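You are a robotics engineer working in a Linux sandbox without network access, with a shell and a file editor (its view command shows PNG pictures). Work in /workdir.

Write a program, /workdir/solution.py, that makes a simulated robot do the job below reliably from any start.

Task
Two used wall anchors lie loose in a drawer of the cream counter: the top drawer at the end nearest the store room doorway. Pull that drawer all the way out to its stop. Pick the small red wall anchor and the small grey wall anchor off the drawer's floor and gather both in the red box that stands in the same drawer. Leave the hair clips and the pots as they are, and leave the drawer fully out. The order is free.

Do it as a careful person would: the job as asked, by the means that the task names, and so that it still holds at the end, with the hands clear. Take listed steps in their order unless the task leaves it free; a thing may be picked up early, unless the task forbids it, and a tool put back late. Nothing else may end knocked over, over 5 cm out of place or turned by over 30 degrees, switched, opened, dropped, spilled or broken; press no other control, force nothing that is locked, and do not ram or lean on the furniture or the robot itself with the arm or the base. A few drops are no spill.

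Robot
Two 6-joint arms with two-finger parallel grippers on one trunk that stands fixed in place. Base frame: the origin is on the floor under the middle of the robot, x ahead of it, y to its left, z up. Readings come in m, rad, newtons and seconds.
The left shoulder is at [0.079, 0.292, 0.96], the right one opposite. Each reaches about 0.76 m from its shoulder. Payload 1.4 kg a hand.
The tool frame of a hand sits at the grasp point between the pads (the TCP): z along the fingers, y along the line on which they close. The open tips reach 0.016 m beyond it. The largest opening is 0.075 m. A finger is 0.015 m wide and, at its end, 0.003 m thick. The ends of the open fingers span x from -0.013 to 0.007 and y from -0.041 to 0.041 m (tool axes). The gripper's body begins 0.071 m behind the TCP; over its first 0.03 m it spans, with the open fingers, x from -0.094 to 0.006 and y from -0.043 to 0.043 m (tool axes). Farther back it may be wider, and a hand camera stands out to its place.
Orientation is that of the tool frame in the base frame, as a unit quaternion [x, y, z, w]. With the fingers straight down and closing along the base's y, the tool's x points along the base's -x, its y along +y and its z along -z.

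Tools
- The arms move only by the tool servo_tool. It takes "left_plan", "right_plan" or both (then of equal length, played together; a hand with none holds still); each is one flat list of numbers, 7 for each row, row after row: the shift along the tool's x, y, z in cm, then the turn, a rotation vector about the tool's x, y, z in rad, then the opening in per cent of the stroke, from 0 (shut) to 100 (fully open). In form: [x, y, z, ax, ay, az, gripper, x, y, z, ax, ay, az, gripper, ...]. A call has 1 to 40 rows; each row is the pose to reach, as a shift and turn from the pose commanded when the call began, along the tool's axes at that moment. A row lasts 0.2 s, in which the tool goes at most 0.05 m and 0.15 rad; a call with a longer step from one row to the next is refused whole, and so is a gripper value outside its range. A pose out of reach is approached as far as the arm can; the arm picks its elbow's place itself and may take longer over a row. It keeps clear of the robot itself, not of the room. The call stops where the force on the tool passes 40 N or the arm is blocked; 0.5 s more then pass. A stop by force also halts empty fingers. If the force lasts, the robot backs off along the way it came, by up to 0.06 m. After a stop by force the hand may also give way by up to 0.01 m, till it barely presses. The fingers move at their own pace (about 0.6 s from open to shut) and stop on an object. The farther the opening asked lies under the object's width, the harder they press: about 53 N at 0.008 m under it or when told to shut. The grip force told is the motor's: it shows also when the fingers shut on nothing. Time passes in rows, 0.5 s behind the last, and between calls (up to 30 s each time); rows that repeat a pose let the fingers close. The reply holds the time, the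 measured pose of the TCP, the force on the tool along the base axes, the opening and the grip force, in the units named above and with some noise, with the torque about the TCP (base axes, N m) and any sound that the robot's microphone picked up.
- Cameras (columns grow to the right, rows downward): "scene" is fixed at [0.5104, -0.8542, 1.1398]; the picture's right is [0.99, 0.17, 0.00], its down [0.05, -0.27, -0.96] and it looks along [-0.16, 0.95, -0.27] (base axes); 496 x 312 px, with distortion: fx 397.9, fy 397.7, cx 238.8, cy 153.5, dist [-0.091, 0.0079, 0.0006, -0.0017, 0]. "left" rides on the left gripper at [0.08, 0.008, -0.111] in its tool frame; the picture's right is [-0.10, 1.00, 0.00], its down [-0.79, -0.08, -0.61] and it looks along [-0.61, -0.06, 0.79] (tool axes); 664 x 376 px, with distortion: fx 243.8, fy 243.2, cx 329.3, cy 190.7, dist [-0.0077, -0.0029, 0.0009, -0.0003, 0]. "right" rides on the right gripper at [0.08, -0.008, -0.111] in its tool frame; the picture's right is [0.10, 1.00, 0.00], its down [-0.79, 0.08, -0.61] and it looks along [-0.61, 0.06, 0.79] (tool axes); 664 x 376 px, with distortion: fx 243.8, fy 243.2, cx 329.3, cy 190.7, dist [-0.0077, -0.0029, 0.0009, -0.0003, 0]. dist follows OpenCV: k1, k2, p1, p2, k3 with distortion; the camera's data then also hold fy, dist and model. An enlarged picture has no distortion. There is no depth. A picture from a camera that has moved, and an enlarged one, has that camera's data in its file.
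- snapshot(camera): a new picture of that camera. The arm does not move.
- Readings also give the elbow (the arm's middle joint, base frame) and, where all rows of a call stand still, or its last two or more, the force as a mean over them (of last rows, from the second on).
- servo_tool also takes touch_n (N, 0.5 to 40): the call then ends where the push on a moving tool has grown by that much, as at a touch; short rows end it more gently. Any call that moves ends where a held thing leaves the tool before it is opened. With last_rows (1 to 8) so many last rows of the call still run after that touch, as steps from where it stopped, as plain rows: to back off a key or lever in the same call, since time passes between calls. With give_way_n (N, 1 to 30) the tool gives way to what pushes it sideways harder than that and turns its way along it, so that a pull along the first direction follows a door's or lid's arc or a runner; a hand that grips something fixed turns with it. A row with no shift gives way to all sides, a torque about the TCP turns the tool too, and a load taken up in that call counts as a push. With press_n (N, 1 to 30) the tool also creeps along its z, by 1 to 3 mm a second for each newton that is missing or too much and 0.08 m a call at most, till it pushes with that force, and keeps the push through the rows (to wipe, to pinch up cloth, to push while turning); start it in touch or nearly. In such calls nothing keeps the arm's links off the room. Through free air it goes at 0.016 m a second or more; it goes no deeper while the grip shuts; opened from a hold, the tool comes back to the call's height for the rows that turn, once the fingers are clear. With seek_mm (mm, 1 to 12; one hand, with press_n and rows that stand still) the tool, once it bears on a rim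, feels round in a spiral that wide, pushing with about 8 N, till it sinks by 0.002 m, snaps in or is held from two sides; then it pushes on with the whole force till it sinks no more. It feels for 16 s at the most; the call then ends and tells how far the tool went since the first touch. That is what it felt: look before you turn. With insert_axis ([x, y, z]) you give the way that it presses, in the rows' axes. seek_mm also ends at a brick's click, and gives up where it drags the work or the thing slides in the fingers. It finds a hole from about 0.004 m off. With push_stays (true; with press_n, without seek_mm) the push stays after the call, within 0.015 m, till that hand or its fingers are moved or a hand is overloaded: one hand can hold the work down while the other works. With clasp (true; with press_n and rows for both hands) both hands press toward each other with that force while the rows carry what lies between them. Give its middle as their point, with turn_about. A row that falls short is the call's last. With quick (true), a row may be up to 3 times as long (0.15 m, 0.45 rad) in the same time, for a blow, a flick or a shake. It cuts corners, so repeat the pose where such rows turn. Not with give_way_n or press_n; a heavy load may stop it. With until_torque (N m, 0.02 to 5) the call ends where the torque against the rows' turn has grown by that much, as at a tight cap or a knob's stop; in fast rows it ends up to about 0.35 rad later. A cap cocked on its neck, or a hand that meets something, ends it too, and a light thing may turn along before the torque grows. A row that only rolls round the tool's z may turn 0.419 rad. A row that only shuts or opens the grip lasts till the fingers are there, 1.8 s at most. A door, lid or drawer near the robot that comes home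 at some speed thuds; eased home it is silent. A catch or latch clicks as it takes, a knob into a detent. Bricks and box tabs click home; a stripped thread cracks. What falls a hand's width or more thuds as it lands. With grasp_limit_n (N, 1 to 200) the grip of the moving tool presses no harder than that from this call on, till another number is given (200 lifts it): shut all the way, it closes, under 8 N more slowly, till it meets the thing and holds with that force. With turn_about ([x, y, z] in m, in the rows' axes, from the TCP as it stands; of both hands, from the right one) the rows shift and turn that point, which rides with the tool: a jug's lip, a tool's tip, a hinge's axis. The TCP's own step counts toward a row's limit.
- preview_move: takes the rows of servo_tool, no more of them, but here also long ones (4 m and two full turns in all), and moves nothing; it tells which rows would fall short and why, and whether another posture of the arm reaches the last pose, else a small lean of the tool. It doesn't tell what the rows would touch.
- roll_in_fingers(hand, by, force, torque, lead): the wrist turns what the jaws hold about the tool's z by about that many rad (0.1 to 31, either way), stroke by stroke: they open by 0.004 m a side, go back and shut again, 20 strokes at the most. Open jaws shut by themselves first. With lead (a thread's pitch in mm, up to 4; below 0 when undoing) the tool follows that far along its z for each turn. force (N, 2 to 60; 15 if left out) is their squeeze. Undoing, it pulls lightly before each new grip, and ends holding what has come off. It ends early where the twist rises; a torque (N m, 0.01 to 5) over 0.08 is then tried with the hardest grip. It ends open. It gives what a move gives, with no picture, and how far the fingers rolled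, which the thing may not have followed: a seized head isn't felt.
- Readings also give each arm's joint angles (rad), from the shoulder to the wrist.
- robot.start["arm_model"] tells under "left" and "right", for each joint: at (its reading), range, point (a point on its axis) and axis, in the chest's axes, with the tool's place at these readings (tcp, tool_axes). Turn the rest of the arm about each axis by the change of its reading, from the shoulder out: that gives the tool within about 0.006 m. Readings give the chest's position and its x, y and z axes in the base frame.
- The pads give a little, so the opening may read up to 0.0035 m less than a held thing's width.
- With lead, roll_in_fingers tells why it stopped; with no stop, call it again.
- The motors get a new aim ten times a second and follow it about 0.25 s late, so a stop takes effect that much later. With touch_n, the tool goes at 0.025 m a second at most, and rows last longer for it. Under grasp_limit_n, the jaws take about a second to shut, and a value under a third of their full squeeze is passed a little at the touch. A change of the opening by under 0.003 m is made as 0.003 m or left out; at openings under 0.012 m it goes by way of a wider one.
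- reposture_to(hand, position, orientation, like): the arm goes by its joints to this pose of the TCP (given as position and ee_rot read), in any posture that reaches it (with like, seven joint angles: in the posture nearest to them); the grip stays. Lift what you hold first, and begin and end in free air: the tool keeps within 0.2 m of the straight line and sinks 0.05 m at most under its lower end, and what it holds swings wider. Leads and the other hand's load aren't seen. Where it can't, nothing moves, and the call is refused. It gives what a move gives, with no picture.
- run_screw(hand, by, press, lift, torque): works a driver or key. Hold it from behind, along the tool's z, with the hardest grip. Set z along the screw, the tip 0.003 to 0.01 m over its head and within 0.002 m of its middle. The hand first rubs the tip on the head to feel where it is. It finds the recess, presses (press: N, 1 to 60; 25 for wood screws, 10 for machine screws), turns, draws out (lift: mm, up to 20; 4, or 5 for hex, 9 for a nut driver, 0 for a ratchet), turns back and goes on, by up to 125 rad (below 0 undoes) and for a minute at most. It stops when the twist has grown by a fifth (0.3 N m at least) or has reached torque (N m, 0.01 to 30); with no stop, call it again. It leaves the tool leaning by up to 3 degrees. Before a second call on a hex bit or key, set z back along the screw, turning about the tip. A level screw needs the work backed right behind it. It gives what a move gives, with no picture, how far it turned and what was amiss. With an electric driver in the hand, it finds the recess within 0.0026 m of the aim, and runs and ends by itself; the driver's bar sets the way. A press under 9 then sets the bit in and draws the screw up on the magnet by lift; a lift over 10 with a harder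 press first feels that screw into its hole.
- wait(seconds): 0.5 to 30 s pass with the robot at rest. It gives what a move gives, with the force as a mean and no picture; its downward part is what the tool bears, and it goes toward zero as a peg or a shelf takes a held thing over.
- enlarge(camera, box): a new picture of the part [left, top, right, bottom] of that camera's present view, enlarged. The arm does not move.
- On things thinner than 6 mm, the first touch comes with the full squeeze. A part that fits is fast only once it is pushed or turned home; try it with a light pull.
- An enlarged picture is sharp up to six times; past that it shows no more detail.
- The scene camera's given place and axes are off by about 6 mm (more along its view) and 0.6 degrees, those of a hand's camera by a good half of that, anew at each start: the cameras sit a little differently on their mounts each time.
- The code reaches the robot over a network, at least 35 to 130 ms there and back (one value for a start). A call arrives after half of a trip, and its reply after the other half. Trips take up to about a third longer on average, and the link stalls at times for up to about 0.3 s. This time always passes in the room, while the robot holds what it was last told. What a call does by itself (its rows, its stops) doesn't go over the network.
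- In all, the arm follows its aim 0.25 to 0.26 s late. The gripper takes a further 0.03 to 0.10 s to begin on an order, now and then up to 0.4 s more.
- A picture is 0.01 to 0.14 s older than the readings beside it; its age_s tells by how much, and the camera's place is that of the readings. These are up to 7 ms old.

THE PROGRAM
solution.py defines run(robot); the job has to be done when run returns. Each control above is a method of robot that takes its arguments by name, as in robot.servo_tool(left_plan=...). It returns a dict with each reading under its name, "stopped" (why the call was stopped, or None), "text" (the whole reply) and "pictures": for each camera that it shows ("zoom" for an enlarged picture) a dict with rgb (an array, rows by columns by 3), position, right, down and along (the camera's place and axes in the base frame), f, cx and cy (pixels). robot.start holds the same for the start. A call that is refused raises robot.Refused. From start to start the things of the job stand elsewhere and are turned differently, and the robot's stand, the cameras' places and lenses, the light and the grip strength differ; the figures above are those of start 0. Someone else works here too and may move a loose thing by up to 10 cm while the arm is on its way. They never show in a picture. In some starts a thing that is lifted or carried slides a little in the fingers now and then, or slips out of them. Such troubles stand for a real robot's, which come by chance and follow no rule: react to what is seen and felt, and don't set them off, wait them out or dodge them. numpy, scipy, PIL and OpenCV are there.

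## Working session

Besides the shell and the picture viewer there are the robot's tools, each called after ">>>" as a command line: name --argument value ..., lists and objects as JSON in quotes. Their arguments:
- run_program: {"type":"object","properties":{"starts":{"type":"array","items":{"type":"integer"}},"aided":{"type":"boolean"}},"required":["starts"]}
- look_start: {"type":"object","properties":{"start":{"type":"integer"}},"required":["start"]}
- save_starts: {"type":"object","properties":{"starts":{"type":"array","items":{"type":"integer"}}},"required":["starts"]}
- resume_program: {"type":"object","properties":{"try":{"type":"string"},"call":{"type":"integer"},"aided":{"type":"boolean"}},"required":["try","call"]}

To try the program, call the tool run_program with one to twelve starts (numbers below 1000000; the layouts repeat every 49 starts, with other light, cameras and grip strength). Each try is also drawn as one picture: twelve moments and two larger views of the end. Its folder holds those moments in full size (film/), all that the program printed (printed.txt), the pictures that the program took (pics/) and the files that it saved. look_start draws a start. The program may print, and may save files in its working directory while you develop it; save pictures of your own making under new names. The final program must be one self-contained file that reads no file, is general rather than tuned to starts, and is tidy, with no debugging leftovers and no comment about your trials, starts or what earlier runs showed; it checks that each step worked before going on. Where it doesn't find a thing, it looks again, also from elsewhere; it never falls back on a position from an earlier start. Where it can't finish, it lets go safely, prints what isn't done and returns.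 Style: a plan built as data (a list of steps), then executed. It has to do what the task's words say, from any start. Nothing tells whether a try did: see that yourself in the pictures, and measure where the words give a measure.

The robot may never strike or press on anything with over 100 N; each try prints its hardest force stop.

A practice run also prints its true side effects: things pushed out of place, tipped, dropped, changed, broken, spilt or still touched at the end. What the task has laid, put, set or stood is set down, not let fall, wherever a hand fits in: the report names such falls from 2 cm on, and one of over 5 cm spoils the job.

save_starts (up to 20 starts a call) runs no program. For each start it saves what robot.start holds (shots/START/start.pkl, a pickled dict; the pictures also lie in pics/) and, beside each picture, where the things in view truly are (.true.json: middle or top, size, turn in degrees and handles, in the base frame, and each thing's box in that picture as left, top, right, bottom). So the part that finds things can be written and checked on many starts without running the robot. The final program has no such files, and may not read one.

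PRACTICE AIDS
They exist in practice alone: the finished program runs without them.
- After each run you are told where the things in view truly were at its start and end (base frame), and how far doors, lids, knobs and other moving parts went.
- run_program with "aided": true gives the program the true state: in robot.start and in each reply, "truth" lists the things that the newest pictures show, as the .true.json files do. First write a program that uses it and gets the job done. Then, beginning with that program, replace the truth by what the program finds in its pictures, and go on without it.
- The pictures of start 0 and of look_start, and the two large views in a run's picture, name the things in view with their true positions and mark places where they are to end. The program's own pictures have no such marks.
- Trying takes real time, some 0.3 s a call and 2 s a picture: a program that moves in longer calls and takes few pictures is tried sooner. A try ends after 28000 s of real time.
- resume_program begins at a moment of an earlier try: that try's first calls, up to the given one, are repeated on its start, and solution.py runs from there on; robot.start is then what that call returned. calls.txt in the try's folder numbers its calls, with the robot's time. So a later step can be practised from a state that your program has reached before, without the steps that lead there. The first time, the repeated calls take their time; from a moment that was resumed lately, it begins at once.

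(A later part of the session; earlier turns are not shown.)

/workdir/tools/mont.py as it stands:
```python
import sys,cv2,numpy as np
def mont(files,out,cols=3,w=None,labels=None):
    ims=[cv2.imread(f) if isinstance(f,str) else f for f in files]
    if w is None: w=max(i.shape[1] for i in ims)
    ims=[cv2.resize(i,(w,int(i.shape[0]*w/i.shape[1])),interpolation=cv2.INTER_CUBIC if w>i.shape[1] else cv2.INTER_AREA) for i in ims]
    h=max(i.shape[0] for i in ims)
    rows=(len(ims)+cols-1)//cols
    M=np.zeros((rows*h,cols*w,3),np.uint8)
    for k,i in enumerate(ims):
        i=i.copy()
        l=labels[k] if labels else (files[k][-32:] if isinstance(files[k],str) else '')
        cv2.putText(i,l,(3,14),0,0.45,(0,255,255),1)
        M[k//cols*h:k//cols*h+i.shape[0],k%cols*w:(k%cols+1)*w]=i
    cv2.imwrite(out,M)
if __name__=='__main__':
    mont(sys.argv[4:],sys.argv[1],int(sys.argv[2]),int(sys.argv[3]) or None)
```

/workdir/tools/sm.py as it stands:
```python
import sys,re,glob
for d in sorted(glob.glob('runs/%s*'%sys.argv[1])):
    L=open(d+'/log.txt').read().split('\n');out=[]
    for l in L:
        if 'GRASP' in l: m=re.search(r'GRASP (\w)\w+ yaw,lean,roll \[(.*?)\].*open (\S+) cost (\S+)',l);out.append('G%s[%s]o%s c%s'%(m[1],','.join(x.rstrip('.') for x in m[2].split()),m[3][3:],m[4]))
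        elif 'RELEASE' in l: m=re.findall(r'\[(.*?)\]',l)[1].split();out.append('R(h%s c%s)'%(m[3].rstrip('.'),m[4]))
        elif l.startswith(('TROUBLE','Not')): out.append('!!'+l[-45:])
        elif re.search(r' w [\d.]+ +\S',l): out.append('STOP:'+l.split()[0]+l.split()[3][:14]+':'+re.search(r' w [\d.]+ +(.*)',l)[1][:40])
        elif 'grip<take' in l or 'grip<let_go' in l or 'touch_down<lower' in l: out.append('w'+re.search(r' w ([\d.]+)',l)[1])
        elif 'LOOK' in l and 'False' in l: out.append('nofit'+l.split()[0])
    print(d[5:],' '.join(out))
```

```bash
cd /workdir; cat tools/rp.py tools/t30.py; python tools/sm.py 023 | cut -c1-330
```

```text
"""replay helpers: load looks of a run"""
import sys;sys.path.insert(0,'tools')
from prog import *
import pickle,glob,time,os
from mont import mont
np.set_printoptions(precision=1,suppress=True,linewidth=220)
def load(run,n):
    L=pickle.load(open(f'{run}/look{n:03d}.pkl','rb'));name,kw,rep=pickle.load(open(f'{run}/call{n:03d}.pkl','rb'))
    v=View(L['hand'],rep['pictures'][L['hand']]);v.mask_hand(L['mount'],L['w']);v.pose,v.out=L['pose'],L['out'];v.L=L;v.rep=rep;v.n=n
    return v
def looks(run): return sorted(int(f[-7:-4]) for f in glob.glob(run+'/look*.pkl'))
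def overlay(v,k=1.5):
    im=cv2.resize(v.rgb[:,:,::-1],None,fx=k,fy=k,interpolation=cv2.INTER_CUBIC)
    m=cv2.resize(v.blocked,im.shape[1::-1]);im[cv2.morphologyEx(m,cv2.MORPH_GRADIENT,np.ones((2,2)))>0]=(255,255,0)
    f=EdgeFit(v,None,v.pose,v.out,np.eye(7),np.zeros((0,2,3)));s=np.zeros(7);e,p=f.stations(s)
    if len(e):
        t,nr,pl=f.measure(e,p,s,3);at=f.pixels(e,p,s);ok=(pl>0)&(np.abs(dot(at-t,nr))<1)
        for u,o in zip(at,ok): cv2.circle(im,tuple(np.round(((u+0.5)*k-0.5)*16).astype(int)),20,(0,255,0) if o else (255,0,255),-1,cv2.LINE_AA,4)
    return im
if __name__=='__main__':
    run=sys.argv[1];ns=[int(a) for a in sys.argv[2:]]
    mont([overlay(load(run,n)) for n in ns],'view/a.png',2,labels=[str(n) for n in ns])
# patch statistics on logged poses, with the logged box and pots
import sys;sys.path.insert(0,'tools')
from prog import *
import pickle,re,glob,os
def views(d):
    for l in open(d+'/log.txt'):
        if ' LOOK ' not in l or ' True ' not in l: continue
        n=int(l.split()[0][1:]);k=pickle.load(open(f'{d}/look{n:03d}.pkl','rb'))
        if k['out']<0.15 or k['pose'][2,3]<BOX_RIM+0.02: continue
        name,kw,rep=pickle.load(open(f'{d}/call{n:03d}.pkl','rb'))
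        if name!='snapshot': continue
        v=View(k['hand'],rep['pictures'][k['hand']]);v.pose,v.out=k['pose'],k['out'];v.mask_hand(k['mount'],k['w'])
        m=re.search(r'box\((-?\d+) (-?\d+) y(\d+)',l);box=None if not m else np.array([int(m[1])/1e3,int(m[2])/1e3,np.radians(int(m[3]))])
        pots=list(np.array(re.search(r'pots \[(.*?)\]',l)[1].split(),float).reshape(-1,2)/1e3)
        yield n,v,box,pots,l
def truth(d):
    st=int(re.search(r'start(\d+)',d)[1])%49;S=[]
    for e in glob.glob('runs/01[4-9]*')+glob.glob('runs/02*'):
        if int(re.search(r'start(\d+)',e)[1])%49==st and os.path.exists(e+'/log.txt'):
            for l in open(e+'/log.txt'):
                S+=[(int(x)/1e3,int(y)/1e3) for x,y,z in re.findall(r'w\((-?\d+) (-?\d+) (\d+) y',l) if int(z)<=701]
                if 'grip<take' in l: S.append(tuple(np.array(re.search(r'at \[(.*?)\]',l)[1].split(),float)[:2]/1e3))
    return np.array(sorted(set(S)))
if __name__=='__main__':
    out=[];D=sorted(glob.glob('runs/01[4-9]*')+glob.glob('runs/02*'))[int(sys.argv[1])::2]
    for d in D:
        T=truth(d)
        for n,v,box,pots,l in views(d):
            c=Contents();c.box,c.pots=box,pots
            f=DrawerMap(v,LYING);f.debug=[]
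            tall=grown(~grown(~f.red,11),12)
            for o in c.outlines(): tall|=grown(f.silhouette(o),2)
            free=f.seen&~tall
            for col in COLOURS: f.patches(col,free)
            for g in f.debug:
                if g[4]<1.5 and wall_gap(g[1])>-0.002 and g[1][0]<f.out+0.08: out.append((d[5:],n,bool(norm(T-g[1]).min()<0.014),g))
    pickle.dump(out,open('view/patches%s.pkl'%sys.argv[1],'wb'))
023_start111 Gl[0,15,-8]o28 c0.56 w15.0 w7.0 R(h2 c0.6) w7.5 w17.5 Gr[180,20,-36]o c4.14 !!nchor in the box - the anchor is not in sight !!nchor in the box - the anchor is not in sight Gr[170,20,0]o28 c0.92 w15.2 w8.0 R(h2 c0.9) w8.0 w18.0
023_start160 Gl[0,15,-8]o28 c0.54 w15.2 w8.0 R(h2 c0.6) w8.0 w17.9 Gr[190,10,-36]o c3.68 !!nchor in the box - the anchor is not in sight !!nchor in the box - the anchor is not in sight !!nchor in the box - the anchor is not in sight !!nchor in the box - the anchor is not in sight !!nchor in the box - the anchor is not in sight !
023_start50 Gl[180,20,0]o28 c0.30 Gl[180,20,0]o28 c0.14 w15.2 w7.6 R(h2 c0.7) w7.6 w17.5 Gl[180,20,-30]o c3.03 Gl[180,20,-30]o c3.26 nofit#67 Gl[180,20,-24]o c3.66 !!nchor in the box - the anchor is not in sight !!nchor in the box - the anchor is not in sight !!nchor in the box - the anchor is not in sight !!nchor in the box - t
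023_start51 STOP:#24draw_to_stop:['left hand out of reach, approached as  Gl[180,20,0]o28 c0.35 w15.1 w7.5 R(h2 c0.9) w7.5 w17.7 Gr[-10,-10,4]o28 c1.19 w14.0 w7.8 R(h9 c1.6) w7.8 w17.7
023_start56 Gl[180,10,4]o28 c0.31 w15.2 w7.6 R(h2 c0.8) w7.6 w17.6 Gl[180,10,-30]o c1.46 Gr[180,10,0]o28 c0.42 w14.0 w8.0 R(h2 c1.3) w8.0 w17.6
023_start64 Gr[0,5,0]o28 c0.43 w14.4 w7.4 R(h2 c1.) R(h2 c0.9) w7.4 w17.5 Gr[10,-20,-8]o28 c1.66 Gr[10,-15,-4]o28 c1.06 w16.0 w7.0 R(h9 c1.9) w7.0 w17.5
023_start65 Gl[180,20,0]o28 c0.30 w15.0 w8.0 R(h2 c0.8) w8.0 w18.0 Gl[190,20,-24]o c1.65 Gl[190,10,-24]o c1.41 Gr[190,10,-12]o28 c1.17 w14.8 w7.5 R(h2 c1.) w7.5 w17.3
023_start77 Gl[180,10,0]o28 c0.19 w15.2 w7.8 R(h9 c1.5) w8.2 w17.9 Gl[170,20,24]o c1.16 Gl[0,0,-8]o28 c0.84 w16.0 w7.8 R(h15 c2.2) w7.8 w17.9
023_start86 Gl[190,-20,-4]o28 c1.14 w15.2 w7.2 R(h15 c2.9) w6.8 w18.0 Gl[190,20,-24]o c1.67 Gr[180,25,-4]o28 c0.73 Gr[180,25,-4]o28 c0.42 w15.2 w7.6 R(h2 c1.5) w7.6 w17.6
023_start87 Gl[180,10,0]o28 c0.21 w15.2 w7.8 R(h2 c0.7) w8.0 w17.9 Gr[180,10,-30]o c2.21 Gr[180,15,-4]o28 c0.46 w15.0 w8.0 R(h2 c1.4) w8.0 w17.9
023_start93 Gr[0,10,-8]o28 c0.77 Gr[0,5,-8]o28 c0.40 w15.0 w7.2 R(h2 c0.7) nofit#54 w6.9 w17.7 Gr[0,0,-18]o c1.16 Gr[10,-5,-4]o28 c1.09 w15.9 w7.5 R(h9 c1.8) nofit#103 w7.5 w17.7
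023_start99 Gl[180,20,0]o28 c0.30 w15.0 w8.0 R(h2 c0.6) w8.0 w18.0 Gl[180,20,-30]o c3.22 Gl[170,20,-36]o c4.03 Gr[180,15,-16]o28 c2.19 Gr[180,15,-12]o28 c1.31 Gr[180,25,-12]o28 c2.07 Gr[180,15,-16]o28 c1.85 Gr[180,20,-16]o28 c1.93 w14.3 w6.8 R(h2 c1.2) w6.8 w17.9
```

```bash
cd /workdir; ls; wc -l src/*.py; ls runs | tail -40; cat tools/build.sh tools/final.sh
```

```text
pics
runs
shots
solution.py
src
src_v1
src_v2
src_v3
src_v4
src_v5
start0
tools
view
  272 src/a_model.py
  320 src/b_see.py
  283 src/c_find.py
  220 src/d_move.py
  531 src/e_task.py
 1626 total
018_start1053
019_start2009
019_start2011
019_start2015
019_start2018
019_start2021
019_start2027
019_start2034
019_start2040
020_start4901
020_start4903
020_start4907
020_start4908
020_start4913
020_start4915
020_start4916
020_start4937
020_start4938
020_start4950
020_start4962
020_start5011
021_start1
021_start13
021_start7
022_start13
022_start38
022_start62
022_start7
023_start111
023_start160
023_start50
023_start51
023_start56
023_start64
023_start65
023_start77
023_start86
023_start87
023_start93
023_start99
#!/bin/bash
# build.sh [devtail]
cd /workdir; cat src/[a-y]_*.py > tools/prog.py
if [ -n "$1" ]; then cat tools/prog.py "$@" > solution.py; fi
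#!/bin/bash
# the clean program
cd /workdir; cat src/[a-y]_*.py | grep -v '# DEV$' | python -c "import sys;open('solution.py','w').write(sys.stdin.read().rstrip()+'\n')"
```

```bash
cd /workdir; cat src/c_find.py
```

```text
# ---------------------------------------------------------------------------------------- what lies in the drawer
# These places are in the drawer's frame, which is the counter's moved out with the drawer.

ANCHOR_LENGTH, ANCHOR_RADIUS = 0.038, 0.0043
BOX_HALF, BOX_CORNER, BOX_RIM, BOX_FLOOR = np.array([0.05, 0.04]), 0.011, FLOOR + 0.045, FLOOR + 0.003
POT_RADIUS, POT_RING, POT_TOP = 0.036, 0.0295, FLOOR + 0.04
CELL = 0.001
MAP_X, MAP_Y = np.arange(0.02, 0.55, CELL), np.arange(-0.24, 0.24, CELL)
MAP = grid(MAP_X, MAP_Y).reshape(len(MAP_X), len(MAP_Y), 2)
INSIDE = np.clip(MAP, [INNER_FRONT + 0.004, 0.004 - INNER_SIDE], [INNER_BACK - 0.004, INNER_SIDE - 0.004])
LYING = FLOOR + ANCHOR_RADIUS
COLOURS = "red", "grey"

Anchor = namedtuple("Anchor", "centre angle sightings")
Patch = namedtuple("Patch", "centre angle length misfit")


def cells(places):
    """The map's column and row of places."""
    return ((places[..., :2] - MAP[0, 0]) / CELL)[..., ::-1]


def at_height(places, z):
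    return np.concatenate([places, np.full_like(places[..., :1], z)], -1)


def grown(mask, radius):
    disc = cv2.getStructuringElement(cv2.MORPH_ELLIPSE, (2 * radius + 1,) * 2)
    return cv2.dilate(mask.astype(np.uint8), disc) > 0


def wall_gap(places):
    """How far inside the drawer's walls places are."""
    x, y = places[..., 0], places[..., 1]
    return np.min([x - INNER_FRONT, INNER_BACK - x, INNER_SIDE - np.abs(y)], 0)


def box_frame(box):
    return pose((box[0], box[1], 0), (0, 0, box[2]))


def box_outline(box):
    """Points round the box's rim and round its foot."""
    corners = np.repeat([[1, 1], [-1, 1], [-1, -1], [1, -1]], 3, 0) * (BOX_HALF - BOX_CORNER)
    rim = corners + BOX_CORNER * heading(np.pi / 4 * (2 * np.arange(4)[:, None] + np.arange(3)).ravel())[:, :2]
    return carried(box_frame(box), np.r_[at_height(rim, BOX_RIM), at_height(rim, FLOOR)])


def same_place(box, other):
    return norm(box[:2] - other[:2]) < 0.007 and abs(np.sin(box[2] - other[2])) < 0.1


def pot_outline(pot):
    rim = pot + POT_RADIUS * heading(np.arange(16) * np.pi / 8)[:, :2]
    return np.r_[at_height(rim, POT_TOP), at_height(rim, FLOOR)]


def anchor_points(anchor):
    along = np.linspace(-1, 1, 7)[:, None] * (ANCHOR_LENGTH / 2 - ANCHOR_RADIUS)
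    return at_height(anchor.centre, LYING) + along * heading(anchor.angle)


def lies_as(anchor, other):
    return norm(anchor.centre - other.centre) < 0.007 and abs(np.sin(anchor.angle - other.angle)) < 0.2


def into_wall(anchor):
    """The shift by which an anchor was seen sunk into a wall, where it cannot lie."""
    reach = np.abs(anchor_points(anchor)[0, :2] - anchor.centre) + ANCHOR_RADIUS
    return anchor.centre - np.clip(anchor.centre, [INNER_FRONT, -INNER_SIDE] + reach, [INNER_BACK, INNER_SIDE] - reach)


class DrawerMap:
    """A view redrawn as from straight above, true to scale at one height; `odd` is how it differs from the wood."""

    def __init__(self, view, height):
        self.eye, self.height, self.out = view.pose[:3, 3] + [view.out, 0, 0], height, view.out
        pixels = view.pixels(at_height(MAP - [view.out, 0], height))
        behind = hidden(self.eye, at_height(INSIDE, height), furniture(view.out) + [view.out, 0, 0])
        self.seen = view.in_sight(pixels) & ~behind
        self.tones = cv2.GaussianBlur(sample(view.tones, pixels), (0, 0), 0.8)
        hue = np.abs(self.tones[..., 2] - 0.12) < 0.2
        self.wood = np.median(self.tones[self.seen & hue], 0) if (self.seen & hue).any() else np.zeros(3)
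        woody = self.seen & (np.abs(self.tones[..., 2] - self.wood[2]) < 0.22)
        rough = np.where(woody[..., None], self.tones - self.wood, 0)
        smooth = cv2.medianBlur(np.clip(128 + rough * [50, 200, 200], 0, 255).astype(np.uint8), 41)
        self.odd = self.tones - self.wood - (smooth - 128.0) / [50, 200, 200]
        light, warm, ruddy = np.moveaxis(self.odd, -1, 0)
        self.red = self.seen & (ruddy > 0.3) & (ruddy > 0.65 * warm)
        self.bare = (np.abs(ruddy) < 0.14) & (-0.11 < warm) & (warm < 0.35)
        self.strange = (np.abs(ruddy) > 0.2) | (warm < -0.15) | (light < -0.8)

    def cast(self, points):
        """Where points of the drawer show in this map."""
        return self.eye + (points - self.eye) * (self.height - self.eye[2]) / (points[..., 2:] - self.eye[2])

    def silhouette(self, outline):
        mask = np.zeros(self.seen.shape, np.uint8)
        cv2.fillConvexPoly(mask, cv2.convexHull((16 * cells(self.cast(outline))).round().astype(np.int32)), 1, shift=4)
        return mask > 0

    def find_box(self, known):
        """The place and turn of the box whose silhouette covers the large red patch, if the view leaves no doubt;
        else the known box, unless it is seen to be gone."""
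        if known is not None:
            shown = self.silhouette(box_outline(known)) & self.seen
            known = None if shown.sum() > 1500 and self.red[shown].mean() < 0.55 else known
        patch = grown(~grown(~self.red, 8), 11) & self.red & (self.odd[..., 2] > 0.5)
        if patch.sum() < 1500:
            return known
        hull, border = self.silhouette(at_height(MAP[patch], self.height)), grown(~self.seen, 4)
        side, top = (np.where(hull | border, self.red, np.clip(self.odd[..., 2] / least * 3 - 3, -1, 1))
                     for least in (0.2, 0.5))

        def merit(box):
            outline = box_outline(box)
            moved = 1 if known is None else norm(np.r_[box[:2] - known[:2], 0.05 * np.sin(box[2] - known[2])])
            in_wall = max(-0.004 - wall_gap(outline).min(), 0)
            whole, mouth = self.silhouette(outline), self.silhouette(outline[:12])
            return top[mouth].sum() + side[whole & ~mouth].sum() + 400 * np.exp(-(moved / 0.02) ** 2) - 2e5 * in_wall

        def climb(box, sizes):
            best = merit(box)
            for size in sizes:
                steps = size * np.r_[np.eye(3), -np.eye(3)] * [1, 1, 20]
                while True:
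                    merits = [merit(box + step) for step in steps]
                    if max(merits) <= best:
                        break
                    box, best = box + steps[np.argmax(merits)], max(merits)
            return box

        middle = MAP[patch].mean(0)
        middle -= (self.eye[:2] - middle) * (BOX_RIM - FLOOR) / 2 / (self.eye[2] - self.height)
        starts = [np.r_[middle, turn] for turn in np.arange(6) * np.pi / 6] + ([] if known is None else [known])
        fits = [climb(start, (0.008, 0.004, 0.002)) for start in starts]
        box = climb(max(fits, key=merit), (0.001, 0.0005))
        rivals = [*fits, *(box + grid(*[[-0.0071, 0, 0.0071]] * 2, [-0.15, 0, 0.15]))]
        lead = merit(box) - max(merit(rival) for rival in rivals if not same_place(rival, box))
        self.debug3 = box, lead, merit(box), (self.silhouette(box_outline(box)) & self.seen).sum(), None if known is None else merit(box) - merit(known)  # DEV
        if lead > 150 and merit(box) > 0.65 * (self.silhouette(box_outline(box)) & self.seen).sum():
            return box
        moved = known is None or (norm(box[:2] - known[:2]) > 0.015 and merit(box) > merit(known) + 600)
        return None if moved else known

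    def find_pots(self, known):
        """The middles of the black lids with their white rings; a known one stays unless it is seen to be gone."""
        span = np.arange(-45, 46) * CELL
        radius, seen = np.hypot(*np.meshgrid(span, span)), self.seen[..., None].astype(np.float32)

        def round_about(inner, outer):
            ring = (inner <= radius) & (radius < outer)
            sums = cv2.filter2D(np.dstack([self.tones[..., :2] * seen, seen]), -1, ring / ring.sum(),
                                borderType=cv2.BORDER_CONSTANT)
            return np.moveaxis(sums[..., :2] / np.maximum(sums[..., 2:], 0.01), -1, 0), sums[..., 2]

        (white, _), shown = round_about(POT_RING - 0.001, POT_RING + 0.001)
        black = np.maximum(*(round_about(POT_RING + by - 0.001, POT_RING + by + 0.001)[0][0] for by in (-0.004, 0.004)))
        neutral = self.wood[1] - round_about(0, POT_RING)[0][1]
        pots = [pot for pot in known if lookup((shown < 0.7) | grown(neutral > 0.1, 8), cells(pot))]
        likely = (white - black > 0.25) & (neutral > 0.15) & (shown > 0.5) & (wall_gap(MAP) > POT_RADIUS - 0.008)
        merit = (white - black + neutral) * shown * likely
        while merit.max() > 0.2:
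            best = np.unravel_index(merit.argmax(), merit.shape)
            self.debug2.append((merit[best], (white - black)[best], neutral[best], shown[best]))  # DEV
            merit[norm(MAP - MAP[best]) < 1.7 * POT_RADIUS] = 0
            pots = [other for other in pots if norm(other - MAP[best]) > 1.5 * POT_RADIUS] + [MAP[best]]
        return pots

    def strength(self, colour):
        """How much each place looks like an anchor of this colour; nothing where it does not."""
        _, warm, ruddy = np.moveaxis(self.odd, -1, 0)
        if colour == "red":
            return ruddy * (self.red & (warm > 0.35 * ruddy))
        return -warm * (warm < -0.11) * ~grown(self.seen & ((ruddy > 0.2) | (ruddy < -0.28)), 2)

    def patches(self, colour, free):
        """The patches of this colour on the floor that is free to see, with how ill each fits an anchor."""
        strength = self.strength(colour) * free
        count, labels, stats, _ = cv2.connectedComponentsWithStats((strength > 0).astype(np.uint8))
        patches = []
        for k in 1 + np.flatnonzero(stats[1:, cv2.CC_STAT_AREA] > 120):
            patch = labels == k
            patch &= strength > 0.4 * np.percentile(strength[patch], 90)
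            axes = np.linalg.eigh(np.cov(MAP[patch].T))[1][:, ::-1]
            along, across = (MAP[patch] @ axes).T
            ends = np.percentile(along, [0.5, 99.5])
            length, width = np.ptp(ends) + CELL, 3.7 * across.std()
            centre = axes @ [ends.mean(), across.mean()]
            slant = np.abs((centre - self.eye[:2]) @ axes) / (self.eye[2] - LYING)

            def strips(lengthwise, crosswise):
                return np.array([cells(centre + side * grid(lengthwise, crosswise) @ axes.T) for side in (1, -1)])

            beyond = strips(length / 2 + np.arange(0.004, 0.0075, CELL), [-CELL, 0, CELL])
            beside = strips(np.linspace(-0.3, 0.3, 7) * length, [width / 2 + 0.003])
            tone = np.median(self.odd[patch], 0)
            taper = abs(np.log((along > ends.mean()).sum() / max((along < ends.mean()).sum(), 1) + 1e-6))
            misfit = max(abs(length - ANCHOR_LENGTH - 0.002) / 0.008,
                         abs(width - 2 * ANCHOR_RADIUS * np.hypot(1, slant[1])) / 0.004,
                         (1 - patch.sum() * CELL**2 / (length * width)) / 0.4, taper / 0.45,
                         (1 - lookup(free, beyond).mean(1).min()) / 0.3,
                         (1 - lookup(self.bare, beyond).mean(1).min()) / 0.6,
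                         (1 - lookup(self.bare & free, beside).mean(1).max()) / 0.35,
                         norm(slant) / 2.2, abs(tone[0] + tone[1] + 0.54) / 0.45 if colour == "grey" else 0)
            self.debug.append((colour, centre, length, width, misfit, tone, slant, taper, patch.sum() * CELL**2 / (length * width), lookup(free, beyond).mean(1), lookup(self.bare, beyond).mean(1), lookup(self.bare & free, beside).mean(1)))  # DEV
            if wall_gap(centre) > -0.002 and centre[0] < self.out + 0.08:
                patches.append(Patch(centre, np.arctan2(axes[1, 0], axes[0, 0]), length, misfit))
        return sorted(patches, key=lambda patch: patch.misfit)

    def find_anchor(self, colour, free, known):
        """The anchor of this colour; the known one stays unless it is seen again, or seen to be gone or a clip."""
        patches = self.patches(colour, free)
        if known is not None:
            near = [patch for patch in patches if norm(patch.centre - known.centre) < 0.018]
            points = cells(anchor_points(known))
            shown = lookup(~grown(~free, 3), points)
            gone = shown.sum() >= 4 and not lookup(grown(self.strength(colour) > 0, 4), points)[shown].any()
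            if near and near[0].misfit < 1:
                return Anchor(*near[0][:2], known.sightings + 1)
            if not gone and not any(0.052 < patch.length < 0.062 for patch in near):
                return known
        return Anchor(*patches[0][:2], 1) if patches and patches[0].misfit < 1 else None


class Contents:
    """What the pictures have shown in the drawer so far."""

    def __init__(self):
        self.box, self.pots, self.anchors, self.boxed = None, [], dict.fromkeys(COLOURS), {}
        self.clutter = np.zeros(MAP.shape[:2], bool)
        self.unseen = np.ones(MAP.shape[:2], bool)

    def update(self, view):
        floor = DrawerMap(view, LYING)
        view.floor, floor.debug, floor.debug2 = floor, [], []  # DEV
        if floor.eye[2] > WALL_TOP:
            tops = DrawerMap(view, POT_TOP)
            tops.debug2 = floor.debug2  # DEV
            self.box, self.pots = tops.find_box(self.box), tops.find_pots(self.pots)
        tall = grown(~grown(~floor.red, 11), 12)
        for outline in self.outlines():
            tall |= grown(floor.silhouette(outline), 2)
        free = floor.seen & ~tall
        floor.free = free  # DEV
        self.clutter[free] = floor.strange[free]
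        self.unseen &= grown(~free, 12)
        self.anchors = {colour: floor.find_anchor(colour, free, known) for colour, known in self.anchors.items()}

    def outlines(self):
        return [pot_outline(pot) for pot in self.pots] + ([] if self.box is None else [box_outline(self.box)])

    def blocks(self):
        """Blocks that stand for the box and the pots where it matters what they hide."""
        inset = np.array([0.006, 0.006, 0])
        return np.reshape([[outline.min(0) + inset, outline.max(0) - inset] for outline in self.outlines()], (-1, 2, 3))

    def distance(self, spare=None):
        """A function that tells how far points are from the things in the drawer, but for the anchor to spare."""
        low = self.clutter & (wall_gap(MAP) > 0.004)
        low = grown(~grown(~low, 1), 1)
        if spare is not None:
            low &= norm(MAP[:, :, None] - anchor_points(spare)[:, :2]).min(-1) > 0.011
        if self.box is not None:
            low &= norm(MAP - self.box[:2]) > BOX_HALF[0]
        apart = cv2.distanceTransform((~low).astype(np.uint8), cv2.DIST_L2, 3) * CELL

        def measure(points):
            def upright(beside, top):
                above = points[..., 2] - top
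                return np.hypot(np.maximum(beside, 0), np.maximum(above, 0)) + np.minimum(np.maximum(beside, above), 0)

            gaps = [upright(lookup(apart, cells(points)) + 0.001, LYING + ANCHOR_RADIUS) + 0.001]
            gaps += [upright(norm(points[..., :2] - pot) - POT_RADIUS, POT_TOP) for pot in self.pots]
            if self.box is not None:
                over = np.abs(carried(inv(box_frame(self.box)), points)[..., :2]) - BOX_HALF + BOX_CORNER
                outside = norm(np.maximum(over, 0)) + np.minimum(over.max(-1), 0) - BOX_CORNER
                gaps.append(upright(np.abs(outside + 0.002) - 0.002, BOX_RIM))
            return np.min(gaps, 0)

        return measure
```

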